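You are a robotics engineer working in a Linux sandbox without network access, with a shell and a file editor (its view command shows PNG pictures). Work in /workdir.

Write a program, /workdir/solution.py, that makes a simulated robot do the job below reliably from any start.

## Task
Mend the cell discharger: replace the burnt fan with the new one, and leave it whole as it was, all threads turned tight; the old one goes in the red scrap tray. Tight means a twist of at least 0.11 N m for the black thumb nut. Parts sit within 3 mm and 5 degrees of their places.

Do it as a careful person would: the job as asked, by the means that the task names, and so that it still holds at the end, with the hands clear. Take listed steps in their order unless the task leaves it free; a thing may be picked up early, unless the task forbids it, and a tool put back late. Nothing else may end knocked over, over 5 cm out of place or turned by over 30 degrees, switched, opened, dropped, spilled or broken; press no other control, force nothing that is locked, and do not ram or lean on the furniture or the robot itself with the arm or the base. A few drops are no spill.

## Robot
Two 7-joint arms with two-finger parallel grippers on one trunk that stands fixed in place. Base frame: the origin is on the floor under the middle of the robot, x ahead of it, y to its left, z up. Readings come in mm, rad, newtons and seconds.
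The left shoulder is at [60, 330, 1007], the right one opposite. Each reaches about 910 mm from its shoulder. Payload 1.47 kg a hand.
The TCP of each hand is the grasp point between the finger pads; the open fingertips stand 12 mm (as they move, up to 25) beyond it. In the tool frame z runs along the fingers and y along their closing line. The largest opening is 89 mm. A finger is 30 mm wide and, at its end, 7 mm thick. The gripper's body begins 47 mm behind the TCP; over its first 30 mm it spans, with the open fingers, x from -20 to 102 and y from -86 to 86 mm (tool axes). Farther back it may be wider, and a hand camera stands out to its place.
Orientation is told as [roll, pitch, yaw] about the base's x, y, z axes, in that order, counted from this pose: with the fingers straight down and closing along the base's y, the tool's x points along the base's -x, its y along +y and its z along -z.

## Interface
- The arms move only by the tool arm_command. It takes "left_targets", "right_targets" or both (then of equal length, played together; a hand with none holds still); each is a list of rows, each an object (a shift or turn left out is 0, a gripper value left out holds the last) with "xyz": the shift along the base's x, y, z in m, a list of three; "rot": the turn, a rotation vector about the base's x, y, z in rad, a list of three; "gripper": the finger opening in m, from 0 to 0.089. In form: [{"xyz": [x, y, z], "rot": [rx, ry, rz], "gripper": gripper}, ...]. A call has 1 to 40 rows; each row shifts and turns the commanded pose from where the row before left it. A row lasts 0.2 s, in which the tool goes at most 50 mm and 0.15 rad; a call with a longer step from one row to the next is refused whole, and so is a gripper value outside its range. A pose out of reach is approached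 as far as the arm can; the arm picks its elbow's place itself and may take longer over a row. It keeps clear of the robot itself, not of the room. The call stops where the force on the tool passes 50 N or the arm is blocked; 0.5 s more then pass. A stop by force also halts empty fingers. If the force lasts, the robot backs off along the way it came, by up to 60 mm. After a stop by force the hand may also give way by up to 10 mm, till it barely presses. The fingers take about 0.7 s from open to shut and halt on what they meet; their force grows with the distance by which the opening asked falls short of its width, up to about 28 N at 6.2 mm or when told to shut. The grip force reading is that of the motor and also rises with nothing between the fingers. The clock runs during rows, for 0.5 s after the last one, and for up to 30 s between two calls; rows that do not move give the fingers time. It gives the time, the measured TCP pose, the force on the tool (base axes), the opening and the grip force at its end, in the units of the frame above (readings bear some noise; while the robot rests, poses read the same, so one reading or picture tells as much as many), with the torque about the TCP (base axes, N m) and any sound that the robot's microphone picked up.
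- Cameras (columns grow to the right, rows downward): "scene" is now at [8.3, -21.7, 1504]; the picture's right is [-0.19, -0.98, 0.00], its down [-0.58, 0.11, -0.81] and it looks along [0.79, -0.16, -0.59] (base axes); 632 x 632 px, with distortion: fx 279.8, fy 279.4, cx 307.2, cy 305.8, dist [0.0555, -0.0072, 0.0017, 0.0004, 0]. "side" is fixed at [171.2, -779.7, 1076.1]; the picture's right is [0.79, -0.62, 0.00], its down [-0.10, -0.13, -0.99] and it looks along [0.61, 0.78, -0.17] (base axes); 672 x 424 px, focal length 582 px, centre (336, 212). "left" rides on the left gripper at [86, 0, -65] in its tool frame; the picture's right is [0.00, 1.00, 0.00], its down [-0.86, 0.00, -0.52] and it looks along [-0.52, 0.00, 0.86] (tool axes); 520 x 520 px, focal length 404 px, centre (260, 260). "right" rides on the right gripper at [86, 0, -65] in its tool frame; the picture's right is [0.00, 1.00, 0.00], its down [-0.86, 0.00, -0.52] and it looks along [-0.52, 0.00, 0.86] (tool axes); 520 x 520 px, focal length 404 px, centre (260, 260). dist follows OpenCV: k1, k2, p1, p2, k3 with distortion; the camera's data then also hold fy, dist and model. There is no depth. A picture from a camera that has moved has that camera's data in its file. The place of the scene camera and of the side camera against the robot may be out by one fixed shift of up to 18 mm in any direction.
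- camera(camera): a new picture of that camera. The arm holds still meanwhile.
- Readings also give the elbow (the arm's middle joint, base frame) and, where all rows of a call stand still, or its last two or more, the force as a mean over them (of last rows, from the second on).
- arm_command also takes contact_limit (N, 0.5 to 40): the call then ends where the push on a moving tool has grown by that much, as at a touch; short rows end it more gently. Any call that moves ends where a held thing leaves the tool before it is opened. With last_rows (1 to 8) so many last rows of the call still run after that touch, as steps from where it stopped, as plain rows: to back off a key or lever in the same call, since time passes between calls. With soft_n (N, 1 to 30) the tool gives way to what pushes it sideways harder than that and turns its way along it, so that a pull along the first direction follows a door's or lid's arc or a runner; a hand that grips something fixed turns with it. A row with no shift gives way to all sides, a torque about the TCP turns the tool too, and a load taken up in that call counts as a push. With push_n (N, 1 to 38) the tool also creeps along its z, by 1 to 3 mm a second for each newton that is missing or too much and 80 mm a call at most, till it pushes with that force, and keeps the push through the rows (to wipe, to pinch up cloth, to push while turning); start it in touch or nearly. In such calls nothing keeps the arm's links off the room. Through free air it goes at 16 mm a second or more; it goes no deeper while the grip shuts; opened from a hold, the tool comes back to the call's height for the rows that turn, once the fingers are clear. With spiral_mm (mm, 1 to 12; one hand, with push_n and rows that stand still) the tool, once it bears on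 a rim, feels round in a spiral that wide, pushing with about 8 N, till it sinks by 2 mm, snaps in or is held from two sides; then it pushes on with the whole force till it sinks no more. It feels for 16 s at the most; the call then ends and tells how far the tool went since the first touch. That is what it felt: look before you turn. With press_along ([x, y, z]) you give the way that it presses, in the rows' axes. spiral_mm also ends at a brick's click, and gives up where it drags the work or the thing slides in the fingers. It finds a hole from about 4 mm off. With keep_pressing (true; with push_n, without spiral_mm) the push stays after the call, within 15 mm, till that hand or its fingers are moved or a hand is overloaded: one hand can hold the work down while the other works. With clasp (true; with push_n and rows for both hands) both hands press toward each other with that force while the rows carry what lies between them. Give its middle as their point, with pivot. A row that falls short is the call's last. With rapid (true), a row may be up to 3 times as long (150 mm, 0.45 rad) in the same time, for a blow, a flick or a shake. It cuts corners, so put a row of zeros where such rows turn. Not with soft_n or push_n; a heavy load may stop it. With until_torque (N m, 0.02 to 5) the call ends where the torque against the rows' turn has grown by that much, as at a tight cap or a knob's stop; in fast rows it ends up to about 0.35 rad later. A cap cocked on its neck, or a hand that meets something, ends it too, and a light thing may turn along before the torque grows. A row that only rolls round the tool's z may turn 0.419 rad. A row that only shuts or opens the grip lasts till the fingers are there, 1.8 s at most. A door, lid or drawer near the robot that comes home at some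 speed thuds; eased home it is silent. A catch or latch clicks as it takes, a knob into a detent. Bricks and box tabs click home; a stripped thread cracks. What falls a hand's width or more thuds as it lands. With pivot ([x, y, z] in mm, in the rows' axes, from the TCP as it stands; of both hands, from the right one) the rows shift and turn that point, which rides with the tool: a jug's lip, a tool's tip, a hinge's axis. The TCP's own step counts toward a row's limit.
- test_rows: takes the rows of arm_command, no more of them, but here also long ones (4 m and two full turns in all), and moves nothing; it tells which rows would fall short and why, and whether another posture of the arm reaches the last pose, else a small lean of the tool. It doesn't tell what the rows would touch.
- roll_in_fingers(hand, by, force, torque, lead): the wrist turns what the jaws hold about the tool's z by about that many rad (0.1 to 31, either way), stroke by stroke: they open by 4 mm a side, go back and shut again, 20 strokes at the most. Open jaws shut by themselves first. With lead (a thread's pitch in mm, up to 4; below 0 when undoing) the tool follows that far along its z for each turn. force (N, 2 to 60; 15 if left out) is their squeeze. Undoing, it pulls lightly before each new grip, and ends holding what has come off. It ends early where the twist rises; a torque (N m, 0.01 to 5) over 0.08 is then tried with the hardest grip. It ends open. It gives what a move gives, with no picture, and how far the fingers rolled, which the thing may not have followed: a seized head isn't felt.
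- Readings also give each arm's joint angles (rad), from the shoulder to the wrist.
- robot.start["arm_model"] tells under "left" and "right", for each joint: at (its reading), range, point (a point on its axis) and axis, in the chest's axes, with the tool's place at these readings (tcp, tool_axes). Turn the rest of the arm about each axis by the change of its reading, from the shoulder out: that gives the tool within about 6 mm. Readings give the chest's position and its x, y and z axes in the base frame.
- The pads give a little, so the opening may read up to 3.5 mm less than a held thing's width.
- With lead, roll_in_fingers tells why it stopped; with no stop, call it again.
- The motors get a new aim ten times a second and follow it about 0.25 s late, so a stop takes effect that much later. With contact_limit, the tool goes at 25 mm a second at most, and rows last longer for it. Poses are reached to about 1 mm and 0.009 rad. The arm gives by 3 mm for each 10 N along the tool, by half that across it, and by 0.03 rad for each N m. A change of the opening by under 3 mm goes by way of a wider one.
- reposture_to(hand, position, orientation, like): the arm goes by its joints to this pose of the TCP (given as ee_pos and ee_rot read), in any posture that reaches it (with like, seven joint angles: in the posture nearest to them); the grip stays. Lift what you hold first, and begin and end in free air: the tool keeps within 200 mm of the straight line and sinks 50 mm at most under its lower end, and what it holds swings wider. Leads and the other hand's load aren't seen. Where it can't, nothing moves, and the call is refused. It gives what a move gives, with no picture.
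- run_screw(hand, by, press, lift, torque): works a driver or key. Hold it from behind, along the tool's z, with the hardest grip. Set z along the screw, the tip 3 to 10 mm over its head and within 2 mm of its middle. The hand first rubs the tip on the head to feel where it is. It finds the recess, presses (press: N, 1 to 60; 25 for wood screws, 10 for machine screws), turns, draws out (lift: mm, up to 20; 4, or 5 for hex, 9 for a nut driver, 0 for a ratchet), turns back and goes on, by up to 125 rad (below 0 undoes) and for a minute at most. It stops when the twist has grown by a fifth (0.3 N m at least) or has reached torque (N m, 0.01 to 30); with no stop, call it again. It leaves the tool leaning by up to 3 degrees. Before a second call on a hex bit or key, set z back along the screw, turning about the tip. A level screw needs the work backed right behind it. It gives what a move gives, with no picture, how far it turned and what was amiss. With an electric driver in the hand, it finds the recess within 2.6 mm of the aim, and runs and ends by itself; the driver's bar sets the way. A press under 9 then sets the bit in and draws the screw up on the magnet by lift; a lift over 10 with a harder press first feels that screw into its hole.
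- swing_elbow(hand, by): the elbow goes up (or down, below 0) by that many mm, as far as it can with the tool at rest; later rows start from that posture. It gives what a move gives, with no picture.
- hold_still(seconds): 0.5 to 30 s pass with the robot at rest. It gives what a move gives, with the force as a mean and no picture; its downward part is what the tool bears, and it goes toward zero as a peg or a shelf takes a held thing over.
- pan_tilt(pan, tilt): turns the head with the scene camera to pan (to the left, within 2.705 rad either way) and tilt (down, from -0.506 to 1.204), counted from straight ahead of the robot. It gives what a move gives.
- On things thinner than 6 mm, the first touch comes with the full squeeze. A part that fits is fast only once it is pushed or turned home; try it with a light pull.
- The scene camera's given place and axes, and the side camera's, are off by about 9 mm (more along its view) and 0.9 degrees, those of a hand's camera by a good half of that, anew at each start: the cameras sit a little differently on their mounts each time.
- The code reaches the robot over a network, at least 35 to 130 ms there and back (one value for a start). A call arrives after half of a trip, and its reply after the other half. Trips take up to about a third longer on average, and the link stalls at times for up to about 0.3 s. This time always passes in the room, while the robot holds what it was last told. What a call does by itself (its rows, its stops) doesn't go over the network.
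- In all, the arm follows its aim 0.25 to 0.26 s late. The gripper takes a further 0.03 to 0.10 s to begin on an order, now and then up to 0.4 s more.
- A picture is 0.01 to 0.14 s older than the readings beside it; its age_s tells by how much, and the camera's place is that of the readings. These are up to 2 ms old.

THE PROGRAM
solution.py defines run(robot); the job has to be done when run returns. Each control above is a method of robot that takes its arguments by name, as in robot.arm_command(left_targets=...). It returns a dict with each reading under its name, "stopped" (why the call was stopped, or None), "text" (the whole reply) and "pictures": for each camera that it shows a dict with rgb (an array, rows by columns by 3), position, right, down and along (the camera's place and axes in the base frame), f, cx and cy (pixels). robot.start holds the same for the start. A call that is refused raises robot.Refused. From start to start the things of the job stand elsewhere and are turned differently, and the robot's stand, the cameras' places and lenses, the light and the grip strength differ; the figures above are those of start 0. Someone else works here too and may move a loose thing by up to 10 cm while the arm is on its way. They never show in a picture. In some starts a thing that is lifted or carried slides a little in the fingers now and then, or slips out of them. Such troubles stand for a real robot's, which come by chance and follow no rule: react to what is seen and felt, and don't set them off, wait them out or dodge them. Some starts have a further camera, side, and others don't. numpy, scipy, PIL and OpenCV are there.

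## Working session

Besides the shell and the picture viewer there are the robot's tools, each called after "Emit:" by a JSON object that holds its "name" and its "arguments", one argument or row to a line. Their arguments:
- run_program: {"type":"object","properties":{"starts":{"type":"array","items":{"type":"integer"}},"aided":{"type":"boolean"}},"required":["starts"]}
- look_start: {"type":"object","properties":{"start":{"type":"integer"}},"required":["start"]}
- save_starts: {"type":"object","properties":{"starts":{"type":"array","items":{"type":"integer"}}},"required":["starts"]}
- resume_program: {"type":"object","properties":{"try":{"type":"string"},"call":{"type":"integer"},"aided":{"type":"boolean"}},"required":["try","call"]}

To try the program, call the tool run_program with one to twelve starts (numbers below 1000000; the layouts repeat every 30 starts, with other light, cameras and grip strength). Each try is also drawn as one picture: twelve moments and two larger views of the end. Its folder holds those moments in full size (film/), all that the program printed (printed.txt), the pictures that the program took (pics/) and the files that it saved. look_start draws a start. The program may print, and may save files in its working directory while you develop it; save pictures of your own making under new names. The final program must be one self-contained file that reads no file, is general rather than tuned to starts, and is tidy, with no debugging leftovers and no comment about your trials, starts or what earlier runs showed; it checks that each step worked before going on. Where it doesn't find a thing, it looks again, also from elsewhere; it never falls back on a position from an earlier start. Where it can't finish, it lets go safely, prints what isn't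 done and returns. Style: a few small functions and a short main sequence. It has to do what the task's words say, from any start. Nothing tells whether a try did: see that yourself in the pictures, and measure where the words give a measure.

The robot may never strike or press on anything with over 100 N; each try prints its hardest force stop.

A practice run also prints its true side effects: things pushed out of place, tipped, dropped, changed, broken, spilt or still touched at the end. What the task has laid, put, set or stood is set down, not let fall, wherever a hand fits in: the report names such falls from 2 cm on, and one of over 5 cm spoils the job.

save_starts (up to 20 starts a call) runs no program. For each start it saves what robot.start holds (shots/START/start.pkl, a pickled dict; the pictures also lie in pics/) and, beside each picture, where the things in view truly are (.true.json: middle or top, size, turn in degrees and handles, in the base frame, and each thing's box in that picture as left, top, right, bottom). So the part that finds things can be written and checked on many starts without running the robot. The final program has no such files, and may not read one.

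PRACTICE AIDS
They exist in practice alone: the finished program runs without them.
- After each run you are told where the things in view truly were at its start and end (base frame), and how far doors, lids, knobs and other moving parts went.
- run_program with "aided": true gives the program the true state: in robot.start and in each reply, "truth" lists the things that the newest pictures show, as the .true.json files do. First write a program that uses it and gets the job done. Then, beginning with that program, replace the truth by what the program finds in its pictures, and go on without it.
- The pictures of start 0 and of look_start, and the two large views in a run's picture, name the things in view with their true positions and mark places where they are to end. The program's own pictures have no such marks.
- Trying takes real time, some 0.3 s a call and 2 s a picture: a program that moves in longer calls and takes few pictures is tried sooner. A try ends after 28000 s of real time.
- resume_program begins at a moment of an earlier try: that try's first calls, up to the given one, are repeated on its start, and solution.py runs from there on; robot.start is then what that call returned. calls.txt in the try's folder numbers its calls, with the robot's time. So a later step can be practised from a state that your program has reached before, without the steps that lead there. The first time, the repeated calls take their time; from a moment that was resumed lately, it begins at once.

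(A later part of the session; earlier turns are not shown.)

```bash
cd /workdir && cat src/c_vision.py
```

```text
# ---------------------------------------------------------------- seeing

MOUNT = pose([86.3, 0, -64.8], Rot.from_euler('zy', [np.pi / 2, -0.5433]).as_matrix())
LYING = np.array([5, 5, 0, 0, 0, 0.1])   # how far a fit may shift and turn a part
LOOSE = np.array([5, 5, 5, 0.1, 0.1, 0.1])


class View:
    """A picture of the hand's camera; `skew` is how that camera sits off its nominal mount."""

    def __init__(self, picture, skew):
        axes = np.array([picture[name] for name in ('right', 'down', 'along')]).T
        self.told = pose(picture['position'], Rot.from_matrix(axes).as_matrix())
        self.camera, self.tool = self.told @ skew, self.told @ inv(MOUNT)
        self.rgb = np.asarray(picture['rgb'], np.float32)
        self.f, self.centre = picture['f'], np.array([picture['cx'], picture['cy']]) - 0.5
        self.tinted = cache(lambda tint: self.rgb @ np.float32(tint))

    def pixels(self, frame, points):
        rays = carried(inv(self.camera) @ frame, points)
        return rays[..., :2] / np.maximum(rays[..., 2:], 1) * self.f + self.centre

    def shows(self, pixels):
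        return (abs(pixels - self.centre) < self.centre - 4).all(-1)

    def plan(self, frame, half, step=1.0):
        """The picture laid flat on the frame's xy plane (rows along x), and each cell's pixel."""
        steps = np.arange(-half, half + step / 2, step)
        pixels = self.pixels(frame, grid(steps, steps, [0])[:, :, 0]).astype(np.float32)
        flat = cv2.remap(self.rgb, pixels, None, cv2.INTER_LINEAR, borderMode=cv2.BORDER_REPLICATE)
        return flat, pixels


def trace(view, thing, frame, reach):
    """Finds each of the thing's edges within `reach` mm of where the frame puts it."""
    edges = np.array(thing.edges, float)
    points, normals = edges[:, :3], edges[:, 3:] * [1, 1, 0]
    tangents = np.cross([0, 0, 1], normals)
    eye = (inv(frame) @ view.camera)[:3, 3]
    points[:, 2] -= edges[:, 5] * (((eye - points) * normals).sum(1) > 0)
    pixel = norm(eye) / view.f
    steps = np.arange(-reach - 3 * pixel, reach + 3 * pixel, pixel / 4)
    samples = (points[:, None, None] + normals[:, None, None] * steps[:, None, None]
               + tangents[:, None, None] * np.array([[-0.4], [0], [0.4]]))
    shades = map_coordinates(view.tinted(thing.tint), view.pixels(frame, samples).T[::-1],
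                             order=1, mode='nearest')
    fall = -4 * gaussian_filter1d(shades.mean(0).T, 3, order=1)
    rows, peak = np.arange(len(edges)), (fall * np.exp(-0.5 * (steps / reach) ** 2)).argmax(1)
    around = np.clip(peak[:, None] + np.arange(-6, 7), 0, len(steps) - 1)
    mass = np.maximum(fall[rows[:, None], around] - 0.6 * fall[rows, peak][:, None], 1e-6)
    found = points + normals * ((mass * steps[around]).sum(1) / mass.sum(1))[:, None]
    pixels = view.pixels(frame, found)
    across = (view.pixels(frame, found + 0.1 * tangents) - pixels)[:, ::-1] * [1, -1]
    across /= norm(across, axis=1, keepdims=True) + 1e-9
    weight = np.clip((fall[rows, peak] - 1.5) / 8, 0, 1) * view.shows(pixels)
    return points, pixels, across, weight


def misses(view, frame, traced, scale):
    """Each edge's miss in the picture, in units of `scale` pixels, with strays capped."""
    points, pixels, across, weight = traced
    miss = ((view.pixels(frame, points) - pixels) * across).sum(1) / scale
    return weight * miss / np.hypot(1, miss)


def fit(view, thing, guess, slack=LYING, reach=2.0):
    """The thing's frame near the guess, and the share of its edges that the picture bears out."""
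    change = np.zeros(6)
    for reach in np.geomspace(reach, 0.8, 3 + int(reach / 3)):
        traced = trace(view, thing, guess @ twist(change * slack), reach)
        change = least_squares(
            lambda x: np.r_[misses(view, guess @ twist(x * slack), traced, reach), x], change).x
    frame, weight = guess @ twist(change * slack), traced[3]
    return frame, np.mean((weight > 0.3) & (abs(misses(view, frame, traced, 1)) < 0.7 * weight))


def blobs(view, thing, around, radius):
    """Places on a level plane where the thing's round pattern shows, the likeliest first."""
    outer, shades = np.array(thing.bands).T
    size = int(outer[-1])
    distance = norm(grid(*[np.arange(-size, size + 1.0)] * 2), axis=-1)
    window = np.float32(distance <= size)
    pattern = np.float32(np.r_[shades, 0][np.searchsorted(outer, distance)])
    pattern = (pattern - pattern[window > 0].mean()) * window
    flat, pixels = view.plan(raised(level(*around[:3, 3]), -thing.blur), radius + size)
    flat = flat @ np.float32(thing.tint)
    mean, power = (cv2.filter2D(flat ** n, -1, window / window.sum()) for n in (1, 2))
    score = cv2.filter2D(flat, -1, pattern) / np.sqrt(np.maximum(power - mean ** 2, 0) + 100)
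    score = (score * view.shows(pixels))[size:-size, size:-size] / norm(pattern) / norm(window)
    peaks = np.argwhere((score > 0.25) & (score == cv2.dilate(score, np.ones((15, 15)))))
    peaks = sorted(peaks, key=lambda peak: -score[tuple(peak)])[:5]
    return [around[:3, 3] + [*(peak - radius), 0] for peak in peaks]


def sightings(view, thing, around, radius, slack=LYING):
    """Fits of the thing, lying about level with `around` and within `radius` of it."""
    for place in blobs(view, thing, around, radius):
        turns = np.arange(-np.pi, np.pi, 0.3) / thing.turns
        frame = max((level(*place, yaw_of(around) + turn) for turn in turns[::1 + thing.turns // 9]),
                    key=lambda turned: trace(view, thing, turned, 0.7 + thing.blur)[3].sum())
        yield fit(view, thing, frame, slack, 2 + thing.blur)


def tray_sightings(view, tray, around, radius):
    """Red patches of the tray's size; the less of that size shows, the lower their share."""
    half = radius + 90
    flat, pixels = view.plan(raised(level(*around[:3, 3]), -10), half)
    red = np.uint8(view.shows(pixels) & (flat[..., 0] > 1.7 * flat[..., 1:].max(-1) + 8))
    for patch in cv2.findContours(red.T.copy(), cv2.RETR_EXTERNAL, cv2.CHAIN_APPROX_SIMPLE)[0]:
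        (x, y), sides, angle = cv2.minAreaRect(patch)
        if cv2.contourArea(patch) > 3000:
            yaw = np.radians(angle + 90 * (sides[0] > sides[1]))
            yield (level(*around[:3, 3]) @ level(x - half, y - half, 0, yaw),
                   1 - norm(np.sort(sides) - [114, 134]) / 40)


def best(fits, least=0.5):
    """The frame that is borne out best, or None."""
    frame, share = max(fits, key=lambda found: found[1], default=(None, 0))
    return frame if share >= least else None


def read_fan(view, frame):
    """The fan's frame turned so that its print stands as the burnt fan's did."""
    x, y = np.moveaxis(grid(*[np.arange(-8, 8.1, 0.25)] * 2), -1, 0)
    inside = np.hypot(x, y) < 8.5
    lines = (abs(x - 2.6) < 1.6) & (abs(y) < 7.3) | (abs(x + 4) < 2) & (abs(y) < 5.5)
    turns = [frame @ level(yaw=k * np.pi / 2) for k in range(4)]
    return min(turns, key=lambda turned: np.corrcoef(
        view.plan(turned, 8, 0.25)[0].sum(-1)[inside], lines[inside])[0, 1])


def calibrate(guard, fits):
    """The camera's skew and the guard's frame that explain all its (view, frame) fits together."""
    if len(fits) < 7:
        raise Trouble('the guard shows in too few pictures')
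    traces = [(view, trace(view, guard, frame, 0.8)) for view, frame in fits]
    start = level(*fits[0][1][:3, 3], yaw_of(fits[0][1]))

    def cost(x, scale):
        for view, _ in traces:
            view.camera = view.told @ twist(x[:6])
        frame = start @ level(*x[6:])
        return np.concatenate([misses(view, frame, traced, scale) for view, traced in traces])

    x = np.zeros(10)
    for scale in (30, 3, 1):
        x = least_squares(cost, x, args=(scale,), x_scale='jac').x
    if np.median(abs(cost(x, 1))) > 0.5:
        raise Trouble('the pictures of the guard do not agree')
    return twist(x[:6]), start @ level(*x[6:])


def bare_wood(views, centre, half, step):
    """Cells of the bench around `centre` that some view shows as light, warm and smooth."""
    wood = False
    for view in views:
        flat, pixels = view.plan(centre, half, step)
        red, green, blue = np.log(cv2.blur(flat, (3, 3)) + 4).transpose(2, 0, 1)
        warmth, grain = red - blue, cv2.blur(abs(green - cv2.blur(green, (9, 9))), (7, 7))
        warm = view.shows(pixels) & (warmth > 0.1) & (warmth < 0.8) & (red > green - 0.03)
        light = warm & (green >= np.percentile(green[warm], 65))
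        warmth, shade = warmth - np.median(warmth[light]), green - np.median(green[light])
        wood |= warm & (warmth > -0.14) & (warmth < 0.2) & (shade - 10 * grain.clip(max=0.025) > -0.45)
    return cv2.morphologyEx(np.uint8(wood), cv2.MORPH_OPEN, np.ones((7, 7)))
```

```bash
cd /workdir && cat src/d_hand.py src/z_dev.py tools/build.sh
```

```text
# ---------------------------------------------------------------- the hand

SHOULDER = np.array([60.0, -330.0, 1007.0])
STILL = {'xyz': [0, 0, 0]}


def bearing(frame):
    return np.arctan2(*(frame[:2, 3] - SHOULDER[:2])[::-1])


def tilt_and_heading(frame):
    """Splits tool axes into a turn about the vertical and a tilt (rotation vector) after it."""
    axis = np.cross([0, 0, -1], frame[:3, 2])
    tilt = axis * np.arctan2(norm(axis), -frame[2, 2]) / max(norm(axis), 1e-9)
    return tilt, yaw_of(Rot.from_rotvec(-tilt).as_matrix() @ frame[:3, :3])


def fingertip(opening):
    """How far the fingertips stand beyond the TCP."""
    return np.sqrt(55 ** 2 - (opening / 2 - 9.5) ** 2) - 30


def grasp(part, lean=0.0):
    """The tool's pose in the frame of the part that it holds."""
    axes = attitude(0, lean)
    return pose([0, 0, 15 * np.sin(lean) - part.depth] - axes[:, 2] * fingertip(part.width), axes)


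def in_reach(tool):
    wrist = carried(tool, [0, 0, -230])
    turn = wrap(bearing(pose(wrist)) - tilt_and_heading(tool)[1])
    return norm(wrist - SHOULDER) < 712 and abs(turn) < 2.7


def clearance(tool, opening, points):
    """The gap between the points and the hand, whose shape is taken as a few boxes."""
    side = opening / 2
    boxes = np.array([[-16, 16, side + 10, 0, 24], [-20, 20, side + 30, -47, 0],
                      [-25, 25, 88, -100, -45], [0, 104, 40, -100, -45],
                      [-50, 50, 50, -190, -77], [-120, 120, 120, -320, -190]])
    x, y, z = carried(inv(tool), points).T[..., None]
    back, front, wide, top, bottom = boxes.T
    return np.max([back - x, x - front, abs(y) - wide, top - z, z - bottom], axis=0).min()


class Hand:
    def __init__(self, robot):
        self.robot, self.reply, self.skew = robot, robot.start, np.eye(4)
        self.held = None  # the part in the fingers
        self.hold = None  # its frame in the tool's

    def reading(self, name):
        return np.array(self.reply['right_' + name])

    @property
    def tool(self):
        turn = Rot.from_euler('xyz', self.reading('ee_rot')).as_matrix()
        return pose(self.reading('ee_pos'), turn @ attitude(np.pi))

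    def look(self):
        return View(self.robot.camera(camera='right')['pictures']['right'], self.skew)

    def call(self, control, **arguments):
        """Runs a control, keeps track of the held part and tells why the call stopped."""
        try:
            self.reply = getattr(self.robot, control)(**arguments)
        except self.robot.Refused as refusal:
            raise Trouble(f'the robot refused: {refusal}') from None
        part = self.held
        if part:
            part.frame = self.tool @ self.hold
            if self.reading('opening') < part.width - 8:
                self.held = None
                raise Trouble(f'the {part.name} left the fingers')
        return self.reply['stopped']

    def rows(self, start, goal, step):
        """Rows along a straight line; the wrist turns the way in which its last joint has room."""
        (tilt, heading), (goal_tilt, goal_heading) = map(tilt_and_heading, (start, goal))
        shift, tip, turn = goal[:3, 3] - start[:3, 3], goal_tilt - tilt, wrap(goal_heading - heading)
        if abs(turn) > 0.2:
            joint = self.reading('joint angles')[6] + bearing(goal) - bearing(start)
            turn = joint - wrap(joint - turn)
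        tip, turn = tip * (norm(tip) > 0.012), turn * (abs(turn) > 0.005)
        count = int(max(norm(shift) / step, (abs(turn) + norm(tip)) / 0.14)) + 1
        stages = [Rot.from_rotvec(tilt + tip * share) * Rot.from_euler('z', turn * share)
                  for share in np.linspace(0, 1, count + 1)]
        return [{'xyz': (shift / count / 1000).tolist(), 'rot': (b * a.inv()).as_rotvec().tolist()}
                for a, b in zip(stages, stages[1:])]

    def move(self, goal, step=40.0, opening=None, touch=None, start=None):
        """Goes to the goal. With `touch` (N) it stops at a touch and tells whether it did."""
        step = min(step, 20) if self.held else step
        rows = self.rows(self.tool if start is None else start, goal, step) + [STILL] * 2
        if opening:
            rows[0]['gripper'] = opening / 1000
        limit = {'contact_limit': touch} if touch else {}
        for first in range(0, len(rows), 40):
            stopped = self.call('arm_command', right_targets=rows[first:first + 40], **limit)
            if 'out of reach' in self.reply['text'] or stopped and not touch:
                raise Trouble(f'the arm fell short: {stopped or "out of reach"}')
            if stopped:
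                return True
        return False

    def settle(self, goal, within=0.5):
        """Closes in on a near goal; the camera's pose reads more finely than the tool's."""
        for _ in range(5):
            now = self.look().tool
            miss = goal[:3, 3] - now[:3, 3]
            if norm(miss * [1, 1, 0.7]) < within:
                return
            self.move(pose(now[:3, 3] + 0.8 * miss, goal[:3, :3]), step=3, start=now)

    def travel(self, goal, height, opening=None):
        """Up to the height, across, and down to the goal."""
        now = self.tool
        if now[2, 3] < height - 20:
            self.move(raised(now, height - now[2, 3]))
        self.move(raised(goal, max(height - goal[2, 3], 0)), opening=opening)
        if goal[2, 3] < height - 1:
            self.move(goal, step=25)

    def open(self, opening):
        self.held = None
        self.call('arm_command', right_targets=[{'gripper': opening / 1000}])

    def shut_on(self, part):
        self.call('arm_command', right_targets=[{'gripper': 0.0}])
        if not -4.5 < self.reading('opening') - part.width < 2.5:
            self.open(part.width + 14)
            raise Trouble(f'the fingers missed the {part.name}')

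    def roll(self, by, torque=None):
        """Turns the nut between the fingers and tells why it stopped, or ''."""
        limit = {'torque': torque} if torque else {}
        return self.call('roll_in_fingers', hand='right', by=by, force=30,
                         lead=float(np.sign(by)) * PITCH, **limit) or ''

    def home(self):
        """To a place high over the near edge of the bench, with the elbow up."""
        self.call('reposture_to', hand='right', position=[560, -250, 1000],
                  orientation=[0, 0, np.pi], like=[0.16, 0.1, 0, 1.8, 0, 1.25, 0.16])

    def clear_left_arm(self):
        way = np.array([330, 400, 1090]) - self.reply['left_ee_pos']
        count = int(norm(way) / 40) + 1
        self.call('arm_command', left_targets=[{'xyz': (way / count / 1000).tolist()}] * count)




# ======== development logging
import re as _re, traceback as _tb, inspect as _ins, time as _time
np.set_printoptions(precision=2, suppress=True, linewidth=250)
def log(*a):
    with open('log.txt', 'a') as f: print(*a, file=f)
def _show(T): return None if T is None else np.r_[T[:3, 3], Rot.from_matrix(T[:3, :3]).as_euler('xyz', degrees=True)]
def _who(): return '>'.join([f.function for f in _ins.stack(0)[2:9] if f.function[0] not in '_<' and f.function not in ('persist', 'run', 'call')][:4][::-1])
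_N = [0, 0]
_call0, _look0, _best0, _check0, _persist0, _run0, _over0 = Hand.call, Hand.look, best, Bench.check_hold, persist, run, Bench.over_stack
def _call(s, control, **kw):
    try: return _call0(s, control, **kw)
    finally:
        r = s.reply; _N[0] += 1
        ex = [_re.sub(r'the force on the tool changed.*', 'touch', l)[:220] for l in r['text'].split('\n') if not l.startswith(('left_', 'right_', 'chest', 'head', 'time_s', 'strokes'))]
        log(f'#{_N[0]}', _who(), *[f'{a}={b}' for a, b in kw.items() if a in ('contact_limit', 'by', 'torque', 'push_n')], r['right_ee_pos'], r['right_ee_rot'], 'F', r['right_ft_force'], 'o', r['right_opening'], 'j', r['right_joint angles'][2], r['right_joint angles'][6], 't', r['time_s'], *ex)
def _look(s):
    v = _look0(s); _N[0] += 1; _N[1] += 1; log(f'#{_N[0]}', _who(), f'PIC{_N[1]}', v.tool[:3, 3]); return v
def best(fits, least=0.5):
    fits = sorted(fits, key=lambda f: -f[1]); log('   FIT', _who(), *[f'{_show(f[0])} s{f[1]:.2f}' for f in fits[:1]], [round(float(f[1]), 2) for f in fits[1:3]]); return _best0(fits, least)
def _check(s, view):
    h = s.hand; old = h.hold
    f, sh = fit(view, h.held, view.tool @ old, np.array([5, 1, 5, 0.01, 0.15, 0.01]))
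    log('   HOLD', h.held.name, _show(inv(view.tool @ old) @ f), f's{sh:.2f}')
    _check0(s, view)
    if h.hold is not old: log('   SLID', h.held.name, _show(inv(old) @ h.hold))
def _over(s):
    v = _over0(s); log('   DEVICE', _show(s.device)); return v
def persist(step, *a, **k):
    log('==STEP', step.__name__, *[p.name for p in a[1:]])
    def w(*a):
        try: return step(*a)
        except Trouble as t: log('!!TROUBLE', t); raise
    w.__name__ = step.__name__
    r = _persist0(w, *a, **k)
    if step is survey:
        b = a[0]; log('   SKEW', _show(b.hand.skew), 'label', _show(b.label.seat))
        cv2.imwrite('room.png', np.uint8(np.clip(b.room * 3 + 60 * (b.room > 0), 0, 255))[::-1, ::-1])
        import pickle; pickle.dump(dict(skew=b.hand.skew, device=b.device, label=b.label.seat, room=b.room, slope=b.slope, floor=b.floor, fan=b.fan.frame, tray=b.tray.frame), open('state.pkl', 'wb'))
        if DEV == 'survey': raise KeyboardInterrupt
    return r
Hand.call, Hand.look, Bench.check_hold, Bench.over_stack = _call, _look, _check, _over
def run(robot):
    try: _run0(robot)
    except KeyboardInterrupt: pass
    except Exception: log(_tb.format_exc()); print(_tb.format_exc()[-400:])
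#!/bin/bash
cd /workdir
cat src/[a-e]_*.py > solution.py
if [ -n "$1" ]; then cat src/z_dev.py >> solution.py; echo "DEV = '$1'" >> solution.py; fi
python -c "import solution" && wc -l solution.py
```

```bash
cd /workdir && cat src/e_job.py
```

```text
# ---------------------------------------------------------------- the bench

SURVEY = [pose([620, y, 1050], attitude(0, 0.54)) for y in (-160, 60, -380)]
MAP_HALF, MAP_STEP = 440, 2
OVER_STACK = pose([0, 0, 38], attitude(0))


class Bench(Things):
    """What is known of the bench, and the ways of looking for things on it."""

    def __init__(self, robot):
        super().__init__()
        self.hand, self.device = Hand(robot), level(680, -120, 848)
        self.floor = self.room = self.slope = None

    def go(self, goal, opening=None):
        """Takes the hand to the goal by a way that clears the stack."""
        self.hand.travel(goal, self.device[2, 3] + 52, opening)

    def look_from(self, goal):
        self.go(goal, None if self.hand.held else 88)
        return self.hand.look()

    def look_down_on(self, frame):
        """A picture straight down, with the place clear of the fingers if the arm reaches so far."""
        above = level(*frame[:2, 3], self.device[2, 3] + 70, bearing(frame))
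        poses = (above @ pose([-back, 0, 0], attitude(0, 0.54)) for back in range(110, 900, 20))
        return self.look_from(next(filter(in_reach, poses)))

    def lying(self, thing, frame, on=BENCH):
        """The frame set level on the bench, or on something else."""
        return level(*frame[:2, 3], self.device[2, 3] + on + thing.height, yaw_of(frame))

    def on_stack(self, part):
        x, y, z = (inv(self.device) @ part.frame)[:3, 3]
        return np.hypot(x, y) < 45 and z > -25

    def map_bench(self, views):
        """Notes the free room, and whatever stands behind the bare wood as a steep slope."""
        self.floor = level(*self.device[:2, 3], self.device[2, 3] + BENCH)
        wood = bare_wood(views, self.floor, MAP_HALF, MAP_STEP)
        self.room = cv2.distanceTransform(wood, cv2.DIST_L2, 5) * MAP_STEP
        steps = np.arange(-MAP_HALF, MAP_HALF + 1, MAP_STEP)
        far = maximum_filter1d(np.where(wood, steps[:, None], -MAP_HALF).max(0), 35)
        self.slope = carried(self.floor, [(x + rise / 1.4, y, rise) for x, y in zip(far[::5], steps[::5])
                                          for rise in range(0, 270, 15) if x > 60])

    def obstacles(self, but):
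        across = np.linspace(-1, 1, 9)
        solids = [(self.device, grid(55 * across, np.arange(-60, 111, 10), [BOX_TOP])),
                  (self.device, grid(29 * across, 29 * across, np.linspace(BOX_TOP, 14, 7))),
                  (self.tray.frame, np.array(self.tray.edges)[:, :3])]
        solids += [(part.frame, grid(across, across, [0]) * part.width / 2)
                   for part in self.parts if part is not but]
        return np.vstack([self.slope] + [carried(*solid).reshape(-1, 3) for solid in solids])

    def free_places(self, part):
        """Places on bare wood, with room for the fingers, the best first."""
        cells = np.argwhere(self.room[::5, ::5] > 20) * 5
        places = carried(self.floor, np.c_[cells * MAP_STEP - MAP_HALF, np.zeros(len(cells))])
        need = 22 + 0.42 * part.width
        margins = [self.room[tuple(cells.T)] - need - 5, 690 - norm((places - SHOULDER)[:, :2], axis=1)]
        margins += [norm(places[:, :2] - other.frame[:2, 3], axis=1) - need - 0.8 * other.width
                    for other in self.parts if other is not part and not self.on_stack(other)]
        score = np.min(margins, axis=0).clip(max=12) - 0.04 * norm(places - self.floor[:3, 3], axis=1)
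        return [level(*places[k]) for k in np.argsort(-score)[:300] if score[k] > -25]

    def fits_in(self, tool, part, points, gap=6):
        return in_reach(tool) and clearance(tool, part.width + 14, points) > gap

    def search(self, thing, heights):
        """Looks where the thing was last, then all over the bench, and then closely at it."""
        others = [part.frame for part in self.parts if part is not thing and part.frame is not None
                  and not self.on_stack(part)]

        finder = tray_sightings if thing is self.tray else sightings

        def seen(view, around, radius, least=0.55):
            fits = [found for on in heights
                    for found in finder(view, thing, self.lying(thing, around, on), radius)]
            return best(((frame, share) for frame, share in fits if thing is self.tray
                         or all(apart(frame, other) > 15 for other in others)), least)

        frame = None
        if thing.frame is not None:
            view = self.look_down_on(thing.frame)
            frame = seen(view, thing.frame, 130)
        for goal in SURVEY + [goal @ level(-40, 70, yaw=0.5) for goal in SURVEY]:
            if frame is None:
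                view = self.look_from(goal)
                rough = seen(view, view.camera, 260, 0.4)
                if rough is not None:
                    view = self.look_down_on(rough)
                    frame = seen(view, rough, 25)
        if frame is None:
            raise Trouble(f'the {thing.name} is not to be seen')
        thing.frame = read_fan(view, frame) if thing is self.fan else frame

    def over_stack(self):
        """Brings the hand over the stack, takes the device's place from its label anew."""
        riders = [(part, inv(self.device) @ part.frame) for part in self.parts
                  if part is not self.hand.held and self.on_stack(part)]
        for _ in range(3):
            view = self.look_from(self.device @ OVER_STACK)
            self.label.frame = self.device @ self.label.seat
            frame = best([fit(view, self.label, self.label.frame, reach=6)], 0.65)
            if frame is None:
                self.search(self.label, [self.label.seat[2, 3]])
            else:
                self.label.frame = frame
            self.device = self.label.frame @ inv(self.label.seat)
            for part, place in riders:
                part.frame = self.device @ place
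            if apart(view.tool, self.device) < 8:
                return view
        raise Trouble('the discharger does not stay put')

    def seated(self, part, within=1.5):
        """Whether a picture shows the part in its place on the device."""
        view = self.over_stack()
        seat = self.device @ part.seat
        frame = best([fit(view, part, seat)], 0.35)
        if frame is None or apart(frame, seat) > within:
            return False
        part.frame = seat if part in self.nuts else frame
        return True

    def find(self, part):
        if not (self.on_stack(part) and self.seated(part, 5)):
            self.search(part, [BENCH, BOX_TOP, part.seat[2, 3] - part.height])

    def check_hold(self, view):
        """Measures again how the part sits in the fingers, in case it slid."""
        hand, slack = self.hand, np.array([5, 1, 5, 0.01, 0.15, 0.01])
        expected = view.tool @ hand.hold
        frame, share = fit(view, hand.held, expected, slack)
        if share < 0.45:
            slides = product((-5, 0, 5), (-8, -4, 0, 4), (-0.25, 0, 0.25))
            frame = best((fit(view, hand.held, expected @ twist([x, 0, z, 0, tilt, 0]), slack, 3)
                          for x, z, tilt in slides), 0.3)
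        if frame is None:
            raise Trouble(f'the {hand.held.name} is not to be made out in the fingers')
        corners = np.array(hand.held.edges)[:, :3]
        if abs(view.pixels(frame, corners) - view.pixels(expected, corners)).max() > 1.5:
            hand.hold = inv(view.tool) @ frame


# ---------------------------------------------------------------- the steps

def circle_guard(bench):
    """Pictures of the guard from several sides, slants and offsets."""
    for turn, lean, roll, side in ((0, 0.5, 0, 45), (1.2, 0.15, 0, 0), (0.4, 0.2, -0.3, -30),
                                   (-0.4, 0.2, 0.3, 30), (-1.2, 0.15, 0, 0), (0, 0.1, 0, -40)):
        axes = attitude(turn, lean, roll)
        yield bench.look_from(bench.device @ pose(axes @ [0, side, -68], axes))


def survey(bench):
    """Finds the device, calibrates the camera on its guard, and maps the bench."""
    hand, guard = bench.hand, bench.guard
    hand.clear_left_arm()
    hand.home()
    views = [bench.look_from(goal) for goal in SURVEY]
    frame = best((found for view in views for found in sightings(
        view, guard, level(*view.camera[:2, 3], bench.device[2, 3]), 200, LOOSE)), 0.45)
    if frame is None:
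        raise Trouble('the discharger is not to be seen')
    bench.device = level(*frame[:2, 3], bench.device[2, 3], yaw_of(frame))
    fits = [(view, best(sightings(view, guard, bench.device, 30, LOOSE), 0.45))
            for view in [*circle_guard(bench), *views]]
    hand.skew, bench.device = calibrate(guard, [pair for pair in fits if pair[1] is not None])
    view = bench.look_from(bench.device @ OVER_STACK)
    device = best([fit(view, guard, bench.device)], 0.45)
    label = best([fit(view, bench.label, bench.device @ bench.label.seat)])
    if device is None or label is None:
        raise Trouble('the discharger is not where it was')
    bench.device, bench.label.seat = device, inv(device) @ label
    for part in (*bench.nuts, guard, bench.filter, bench.burnt):
        part.frame = device @ part.seat
    for view in views:
        view.camera = view.told @ hand.skew
    bench.map_bench(views)
    for thing, finder in ((bench.fan, sightings), (bench.tray, tray_sightings)):
        thing.frame = best(found for view in views for found in finder(
            view, thing, bench.lying(thing, view.camera), 260))
        if thing.frame is None:
            bench.search(thing, [BENCH])


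def close_in(bench, part, lean):
    """Lowers the open fingers around the part, aiming again from just above it."""
    hand, grip, stacked = bench.hand, grasp(part, lean), bench.on_stack(part)
    bench.go(raised(part.frame, part.depth + 12) @ grip, part.width + 14)
    if not stacked:
        frame = best([fit(hand.look(), part, part.frame, reach=3)], 0.35)
        if frame is None:
            raise Trouble(f'the {part.name} is no longer there')
        part.frame = frame
    hand.settle(raised(part.frame, part.depth + 5) @ grip, 1.5)
    if hand.move(part.frame @ grip, step=2.5, touch=4):
        hand.move(raised(hand.tool, 30))
        raise Trouble(f'something is in the way of the fingers at the {part.name}')
    hand.settle(part.frame @ grip, 0.7)


def unscrew(hand):
    for _ in range(5):
        if 'come off' in hand.roll(-31):
            return
    raise Trouble('the nut does not come off')


def lift(bench, part, lean=0.0):
    """Grips the part where it was found, notes how it sits in the fingers and lifts it."""
    hand, stacked = bench.hand, bench.on_stack(part)
    close_in(bench, part, lean)
    if stacked and part in bench.nuts:
        unscrew(hand)
        hand.held, hand.hold = part, inv(grasp(part))
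    else:
        hand.shut_on(part)
        view = hand.look()
        frame = best([fit(view, part, part.frame, reach=4)], 0.3)
        hand.held, hand.hold = part, inv(view.tool) @ (part.frame if frame is None else frame)
    top = bench.device[2, 3] + STUD_TOP + 6 + part.height if stacked else part.frame[2, 3] + 10
    hand.move(raised(hand.tool, top - (hand.tool @ hand.hold)[2, 3]), step=2.5)


def take(bench, part, leans=(0.0,)):
    """Gets the part into the fingers with one of these leans, by way of a handier place if need be."""
    if bench.hand.held is part:
        return
    bench.find(part)
    if bench.on_stack(part):
        part.frame = level(*part.frame[:3, 3], yaw_of(bench.device))
        return lift(bench, part, leans[0])
    points = bench.obstacles(part)
    turns = np.array([0, 1, -1, 2]) * np.pi / 2
    ways = list(product((6, 0, -8), leans + (0.0, 0.3, 0.55, 0.8), turns))
    ways.sort(key=lambda way: way[0] < 6 or way[1] not in leans or part is bench.fan and way[2] != 0)
    for gap, lean, turn in ways:
        frame = part.frame @ level(yaw=turn)
        if bench.fits_in(frame @ grasp(part, lean), part, points, gap):
            part.frame = frame
            lift(bench, part, lean)
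            if lean in leans and not (part is bench.fan and turn):
                return
            park(bench, part, -turn * (part is bench.fan))
            return take(bench, part, leans)
    raise Trouble(f'the hand cannot get at the {part.name}')


def set_down(bench, part, place):
    """Lowers the held part till it stands at the place, and lets go."""
    hand = bench.hand
    bench.go(raised(place, 32) @ inv(hand.hold))
    bench.check_hold(hand.look())
    goal = place @ inv(hand.hold)
    hand.move(raised(goal, 8), step=4, touch=4) or hand.move(raised(goal, -6), step=1.5, touch=3)
    if not hand.reply['stopped'] or hand.tool[2, 3] - goal[2, 3] > 4:
        hand.move(raised(hand.tool, 40))
        raise Trouble(f'the {part.name} does not stand where it should')
    hand.open(part.width + 10)
    hand.move(raised(hand.tool, 30), step=8)


def park(bench, part, upright=0.0):
    """Sets the held part on a free place at which it can be taken from straight above."""
    hand, points = bench.hand, bench.obstacles(part)
    headings = yaw_of(bench.device) + np.array([0, 0.6, -0.6, 1.2, -1.2])
    for place, heading in product(bench.free_places(part), headings):
        place = bench.lying(part, place @ level(yaw=heading))
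        tools = place @ inv(hand.hold), place @ level(yaw=upright) @ grasp(part)
        if all(bench.fits_in(tool, part, points, 12) for tool in tools):
            return set_down(bench, part, place)
    raise Trouble(f'there is no room for the {part.name}')


def take_off(bench, part):
    take(bench, part)
    park(bench, part)
    if part in bench.nuts:
        bench.go(pose(raised(bench.floor, 200)[:3, 3] * [0.85, 1, 1], bench.hand.tool[:3, :3]))
        bench.hand.home()


def scrap(bench, part):
    """Lays the burnt fan in the tray; the leaning hand reaches farther."""
    hand, tray = bench.hand, bench.tray
    take(bench, part, (0.6, 0.3, 0.8))
    bench.search(tray, [BENCH])
    points, middle = bench.obstacles(part), bench.lying(part, tray.frame, BENCH + 4)[:3, 3]
    for tilt, back, turn in product((0, 0.2, 0.4), (0, 10, 18), (0, 0.3, -0.3, 0.6, -0.6, 1, -1)):
        place = level(*middle, bearing(tray.frame) + turn) @ twist([-back, 0, 24 * tilt, 0, -tilt, 0])
        if bench.fits_in(place @ inv(hand.hold), part, points, 0):
            set_down(bench, part, place)
            bench.search(part, [BENCH + 4])
            if apart(part.frame, tray.frame) > 45:
                raise Trouble('the burnt fan is not in the tray')
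            return
    raise Trouble('the tray is out of reach')


def slip_on(bench, part, short=0.0):
    """Lowers the held part over the studs, to `short` mm above its seat, and lets go."""
    hand = bench.hand
    bench.check_hold(bench.over_stack())
    goal = raised(bench.device @ part.seat, short) @ inv(hand.hold)
    over = raised(goal, STUD_TOP + 3 + part.height - part.seat[2, 3] - short)
    hand.move(over)
    hand.settle(over, 0.45)
    hand.move(raised(goal, -2), step=1.5, touch=3)
    if hand.tool[2, 3] - goal[2, 3] > 1.5:
        hand.call('arm_command', right_targets=[STILL] * 5, push_n=8, spiral_mm=3)
    if hand.tool[2, 3] - goal[2, 3] > 1.5:
        hand.move(raised(hand.tool, over[2, 3] + 2 - hand.tool[2, 3]), step=2.5)
        raise Trouble(f'the {part.name} does not go onto the studs')
    hand.open(part.width + 12)


def put_on(bench, part):
    take(bench, part)
    slip_on(bench, part)
    bench.hand.move(raised(bench.hand.tool, 30), step=8)
    if not bench.seated(part):
        raise Trouble(f'the {part.name} does not sit in its place')


def screw_on(bench, nut):
    hand = bench.hand
    take(bench, nut)
    slip_on(bench, nut, THREAD)
    hand.settle(raised(bench.device @ nut.seat, THREAD + 0.5) @ grasp(nut))
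    tight = any('torque asked for' in hand.roll(31, 0.15) for _ in range(4))
    if tight:
        hand.roll(0.8, 0.2)
    hand.move(raised(hand.tool, 25), step=8)
    hand.home()
    if not (bench.seated(nut) and tight):
        raise Trouble('the nut is not screwed down tight')


def persist(step, *arguments, tries=5):
    """Runs a step; after trouble it begins anew from what it then finds."""
    for left in reversed(range(tries)):
        try:
            return step(*arguments)
        except Trouble as trouble:
            print(f'{step.__name__}: {trouble}')
            if not left:
                raise


def withdraw(bench):
    """Sets down whatever is still held and takes the hand away."""
    hand = bench.hand
    try:
        if hand.held:
            persist(park, bench, hand.held, tries=2)
        hand.move(raised(hand.tool, max(910 - hand.tool[2, 3], 0)), step=15)
        hand.home()
    except Trouble as trouble:
        print(f'withdraw: {trouble}')


def run(robot):
    bench = Bench(robot)
    steps = [(survey,), *((take_off, part) for part in (*bench.nuts, bench.guard, bench.filter)),
             (scrap, bench.burnt), *((put_on, part) for part in (bench.fan, bench.filter, bench.guard)),
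             *((screw_on, nut) for nut in bench.nuts)]
    try:
        while steps:
            persist(steps[0][0], bench, *steps[0][1:])
            steps.pop(0)
        print('The fan is replaced.')
    except Trouble:
        print('Not done:', ', '.join(' '.join([step.__name__, *(part.name for part in parts)])
                                     for step, *parts in steps))
    withdraw(bench)
```

```bash
cd /workdir && cat tools/t.py tools/plan.py tools/sub.py tools/summ.py; ls runs/014_*; for s in 0 2 28 29; do echo == $s; grep -E "STEP|TROUBLE|SLID" runs/014_start$s/log.txt | cut -c1-150; done
```

```text
import json,glob,pickle,time,sys,os
for f in sorted(glob.glob('/workdir/src/[a-c]_*.py')): exec(open(f).read())
np.set_printoptions(precision=2,suppress=True,linewidth=200)
def pic(f):
    j=json.load(open(f[:-4]+'.json')); j['rgb']=cv2.imread(f)[...,::-1]; return j
def show(T): return np.r_[T[:3,3],Rot.from_matrix(T[:3,:3]).as_euler('xyz',degrees=True)]
K=Things(); nuts,guard,screen,burnt,fan=K.nuts,K.guard,K.filter,K.burnt,K.fan
def draw(v,part,T,sc=2):
    im=cv2.resize(v.rgb[...,::-1].astype('uint8'),None,fx=sc,fy=sc,interpolation=cv2.INTER_CUBIC)
    p,q,a,w=trace(v,part,T,.8)
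    for u,k in zip(v.pixels(T,p),w): cv2.circle(im,tuple(int(x) for x in (u+.5)*sc),1,(0,255,0) if k>.3 else (0,0,255),-1)
    return im
import sys,glob,pickle,json; sys.path.insert(0,'/workdir')
for f in sorted(glob.glob('/workdir/src/[a-e]_*.py')): exec(open(f).read())
np.set_printoptions(precision=1,suppress=True,linewidth=200)
def show(T): return np.r_[T[:3,3],Rot.from_matrix(T[:3,:3]).as_euler('xyz',degrees=True)]
class R: start={}
ims=[]
for d in sorted(glob.glob(f'runs/{sys.argv[1]}_start*'),key=lambda s:int(s.split('start')[1])):
    s=pickle.load(open(d+'/state.pkl','rb')); b=Bench(R); b.device,b.room,b.slope,b.floor=s['device'],s['room'],s['slope'],s['floor']; b.fan.frame,b.tray.frame=s['fan'],s['tray']
    for p in b.parts[:-1]: p.frame=b.device@p.seat
    im=cv2.cvtColor(np.uint8(np.clip(b.room*2+60*(b.room>0),0,200)),cv2.COLOR_GRAY2BGR)
    px=lambda p:tuple(int(v) for v in ((p[:2]-b.floor[:2,3]+MAP_HALF)/MAP_STEP)[::-1])
    def set_down(b,part,place):
        part.frame=place; cv2.circle(im,px(place[:3,3]),int(part.width*.3),(0,255,255) if part is not b.fan else (255,0,255),2)
    def lift(b,part,lean=0): b.hand.hold=inv(grasp(part,lean)); out.append('%s lean%.2f head%d'%(part.name[:3],lean,np.degrees(yaw_of(part.frame))))
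    b.find=lambda p:None; out=[]
    for p in b.slope[b.slope[:,2]<b.floor[2,3]+1]: cv2.circle(im,px(p),1,(0,0,255),-1)
    try:
        for p in b.parts[:4]: b.hand.hold=inv(grasp(p)); park(b,p)
        b.burnt.frame=b.tray.frame
        b.fan.frame=b.fan.frame@level(yaw=np.pi/2*(len(ims)%4))
        for p in (b.fan,b.filter,b.guard,*b.nuts): take(b,p); p.frame=b.device@p.seat
    except Trouble as t: out.append(str(t))
    print(d[5:],'dev',show(b.device)[[0,1,2,5]],'lab',(show(s['label'])[[0,1,5]]*10).round()/10,'fan',show(s['fan'])[[0,1,5]],'tray',show(s['tray'])[[0,1,5]],[o for o in out if 'new' in o or 'lean0.00' not in o])
    ims.append(im[::-1,::-1][40:380,60:420])
cv2.imwrite('v/a.png',np.vstack([np.hstack(ims[k:k+4]) for k in range(0,len(ims),4)]))
def sub(p,*pairs):
    s=open(p).read()
    for a,b in pairs:
        assert s.count(a)==1,(p,a,s.count(a)); s=s.replace(a,b)
    open(p,'w').write(s)
import json,pickle,glob,numpy as np
for s in range(30):
    d=pickle.load(open(f'shots/{s}/start.pkl','rb'))
    T={}
    for f in glob.glob(f'shots/{s}/pics/*.true.json'):
        for t in json.load(open(f))['things']: T[t['name']]=t
    g=lambda n:(T[n].get('centre'),T[n]['yaw']) if n in T else None
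    print(s,len(d['pictures']),g('cell discharger'),g('new fan'),g('red scrap tray'),[n for n in T if n not in ('cell discharger','new fan','dust filter','fan guard','black thumb nut','burnt fan','scrap','red scrap tray')])
print(d.keys()); print(d['text']); print(d['arm_model'])
runs/014_start0:
calls.txt
film
film.png
log.txt
pics
printed.txt
room.png
solution.py
state.pkl

runs/014_start2:
calls.txt
film
film.png
log.txt
pics
printed.txt
room.png
solution.py
state.pkl

runs/014_start28:
calls.txt
film
film.png
log.txt
pics
printed.txt
room.png
solution.py
state.pkl

runs/014_start29:
calls.txt
film
film.png
log.txt
pics
printed.txt
room.png
solution.py
state.pkl
== 0
==STEP survey
==STEP take_off thumb nut
==STEP take_off thumb nut
   SLID thumb nut [-2.02  0.12 -3.97  0.15 -1.28  0.  ]
==STEP take_off fan guard
==STEP take_off dust filter
==STEP scrap burnt fan
!!TROUBLE the tray is out of reach
!!TROUBLE the tray is out of reach
!!TROUBLE the tray is out of reach
!!TROUBLE the tray is out of reach
!!TROUBLE the tray is out of reach
==STEP park burnt fan
!!TROUBLE the burnt fan left the fingers
== 2
==STEP survey
==STEP take_off thumb nut
   SLID thumb nut [-2.69  0.32 -2.94 -0.09 -0.42  0.  ]
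==STEP take_off thumb nut
   SLID thumb nut [-2.59  0.25 -3.18 -0.01  0.89 -0.  ]
==STEP take_off fan guard
==STEP take_off dust filter
==STEP scrap burnt fan
==STEP put_on new fan
==STEP put_on dust filter
   SLID dust filter [ 0.74 -0.2   0.74 -0.04 -0.18 -0.21]
==STEP put_on fan guard
==STEP screw_on thumb nut
   SLID thumb nut [-2.58 -0.34 -2.12 -0.13 -1.62 -0.  ]
!!TROUBLE the nut is not screwed down tight
!!TROUBLE the arm fell short: out of reach
==STEP screw_on thumb nut
   SLID thumb nut [-2.28  0.62 -1.98 -0.1  -1.23 -0.  ]
== 28
==STEP survey
==STEP take_off thumb nut
==STEP take_off thumb nut
   SLID thumb nut [-2.69  0.01 -3.44  0.15 -1.65  0.  ]
==STEP take_off fan guard
==STEP take_off dust filter
!!TROUBLE the dust filter left the fingers
   SLID dust filter [ 1.    0.07 -3.06  0.2  -0.34  0.4 ]
==STEP scrap burnt fan
!!TROUBLE the tray is out of reach
!!TROUBLE the tray is out of reach
!!TROUBLE the tray is out of reach
!!TROUBLE the tray is out of reach
!!TROUBLE the tray is out of reach
==STEP park burnt fan
!!TROUBLE there is no room for the burnt fan
!!TROUBLE there is no room for the burnt fan
== 29
==STEP survey
==STEP take_off thumb nut
   SLID thumb nut [-3.39  0.05 -4.81 -0.06 -1.29  0.  ]
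==STEP take_off thumb nut
   SLID thumb nut [-3.52  0.03 -3.11 -0.06 -2.93  0.  ]
==STEP take_off fan guard
==STEP take_off dust filter
==STEP scrap burnt fan
!!TROUBLE the tray is out of reach
!!TROUBLE the tray is out of reach
!!TROUBLE the tray is out of reach
!!TROUBLE the tray is out of reach
!!TROUBLE the tray is out of reach
==STEP park burnt fan
```

```bash
cd /workdir && python tools/summ.py 2>/dev/null | head -40; ls runs | head -80; cat runs/014_start2/printed.txt | head -30
```

```text
0 4 ([678.0, -58.0, 798.0], -95.0) ([793.0, -269.0, 750.0], 75.0) ([703.0, 132.0, 754.0], -68.0) []
1 4 ([703.0, -94.0, 798.0], -94.0) ([730.0, -284.0, 750.0], -132.0) None []
2 4 ([654.0, -237.0, 798.0], -78.0) ([781.0, -230.0, 750.0], -105.0) ([673.0, 1.0, 754.0], -96.0) ['yellow banana plug', 'black banana plug']
3 4 ([691.0, -112.0, 798.0], -94.0) ([575.0, -117.0, 750.0], 26.0) ([685.0, 101.0, 754.0], -84.0) []
4 4 ([698.0, -203.0, 798.0], -92.0) ([565.0, -313.0, 750.0], 62.0) ([645.0, 14.0, 754.0], -86.0) []
5 4 ([703.0, -254.0, 798.0], -76.0) ([730.0, -414.0, 750.0], 20.0) ([707.0, -32.0, 754.0], -65.0) []
6 4 ([641.0, -77.0, 798.0], -106.0) ([685.0, -265.0, 750.0], -19.0) ([687.0, 119.0, 754.0], -98.0) []
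7 4 ([684.0, -139.0, 798.0], -86.0) ([656.0, -365.0, 750.0], -168.0) None []
8 4 ([694.0, -87.0, 798.0], -106.0) ([566.0, -83.0, 750.0], 122.0) None []
9 4 ([666.0, -114.0, 798.0], -104.0) ([751.0, -258.0, 750.0], -178.0) ([636.0, 125.0, 754.0], -94.0) []
10 4 ([676.0, -41.0, 798.0], -113.0) ([694.0, -268.0, 750.0], -171.0) ([722.0, 169.0, 754.0], -93.0) []
11 4 ([656.0, -98.0, 798.0], -91.0) ([611.0, -266.0, 750.0], 140.0) ([636.0, 127.0, 754.0], -85.0) []
12 4 ([712.0, -94.0, 798.0], -104.0) ([694.0, -298.0, 750.0], -95.0) ([758.0, 85.0, 754.0], -95.0) []
13 4 ([621.0, -113.0, 798.0], -68.0) ([631.0, -306.0, 750.0], 174.0) ([654.0, 99.0, 754.0], -97.0) []
14 4 ([662.0, -81.0, 798.0], -82.0) ([778.0, -64.0, 750.0], 98.0) ([725.0, 101.0, 754.0], -74.0) ['yellow banana plug']
15 4 ([708.0, -147.0, 798.0], -100.0) ([677.0, -352.0, 750.0], 129.0) ([687.0, 30.0, 754.0], -82.0) []
16 4 ([673.0, -104.0, 798.0], -96.0) ([711.0, -247.0, 750.0], -178.0) ([686.0, 91.0, 754.0], -97.0) []
17 4 ([633.0, -17.0, 798.0], -95.0) ([671.0, -176.0, 750.0], 109.0) ([659.0, 175.0, 754.0], -82.0) []
18 4 ([664.0, -239.0, 798.0], -101.0) ([641.0, -430.0, 750.0], 151.0) ([628.0, -34.0, 754.0], -96.0) ['microfibre cloth']
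19 4 ([648.0, -128.0, 798.0], -85.0) ([684.0, -365.0, 750.0], 69.0) ([670.0, 35.0, 754.0], -93.0) []
20 4 ([681.0, -77.0, 798.0], -59.0) ([768.0, -264.0, 750.0], 88.0) ([719.0, 139.0, 754.0], -125.0) []
21 4 ([682.0, -91.0, 798.0], -108.0) ([718.0, -275.0, 750.0], 13.0) ([677.0, 112.0, 754.0], -110.0) []
22 4 ([673.0, -114.0, 798.0], -56.0) ([677.0, -319.0, 750.0], 126.0) ([689.0, 114.0, 754.0], -94.0) []
23 4 ([681.0, -144.0, 798.0], -66.0) ([689.0, -335.0, 750.0], -129.0) ([672.0, 63.0, 754.0], -112.0) []
24 4 ([722.0, -121.0, 798.0], -95.0) ([764.0, -264.0, 750.0], 43.0) None []
25 4 ([660.0, -145.0, 798.0], -101.0) ([663.0, -366.0, 750.0], -118.0) ([676.0, 91.0, 754.0], -102.0) []
26 4 ([689.0, -107.0, 798.0], -68.0) ([564.0, -203.0, 750.0], 3.0) ([605.0, 94.0, 754.0], -103.0) []
27 4 ([686.0, -109.0, 798.0], -72.0) ([551.0, -173.0, 750.0], -60.0) None []
28 4 ([739.0, -208.0, 798.0], -100.0) ([688.0, -384.0, 750.0], -56.0) None []
29 4 ([712.0, -178.0, 798.0], -92.0) ([718.0, -466.0, 750.0], 21.0) None []
dict_keys(['stopped', 'text', 'time_s', 'left_ee_pos', 'left_ee_rot', 'left_ft_force', 'left_ft_torque', 'left_opening', 'left_finger_force', 'left_joint angles', 'left_elbow', 'right_ee_pos', 'right_ee_rot', 'right_ft_force', 'right_ft_torque', 'right_opening', 'right_finger_force', 'right_joint angles', 'right_elbow', 'chest position', 'chest axes', 'head pan, tilt', 'pictures', 'arm_model'])
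time_s: 0.0
left_ee_pos: [389.5, 41.4, 1054.0]
left_ee_rot: [0.0, 0.0, 0.0]
left_ft_force: [0.3, 0.0, -0.1]
left_ft_torque: [0.02, -0.01, -0.01]
left_opening: 88.8
left_finger_force: 0.2
left_joint angles: [0.579, -0.143, 0.129, 1.946, 0.019, 1.337, -2.438]
left_elbow: [63.0, 321.1, 1302.4]
003_start0
004_start0
005_start0
006_start0
007_start0
008_start32
008_start33
008_start34
008_start40
008_start44
008_start48
008_start50
008_start52
008_start54
008_start56
008_start57
008_start58
009_start0
010_start0
011_start0
012_start0
013_start0
013_start10
013_start14
013_start18
013_start2
013_start20
013_start24
013_start27
013_start28
013_start29
013_start3
013_start5
014_start0
014_start2
014_start28
014_start29
screw_on: the nut is not screwed down tight
screw_on: the arm fell short: out of reach
The fan is replaced.
```

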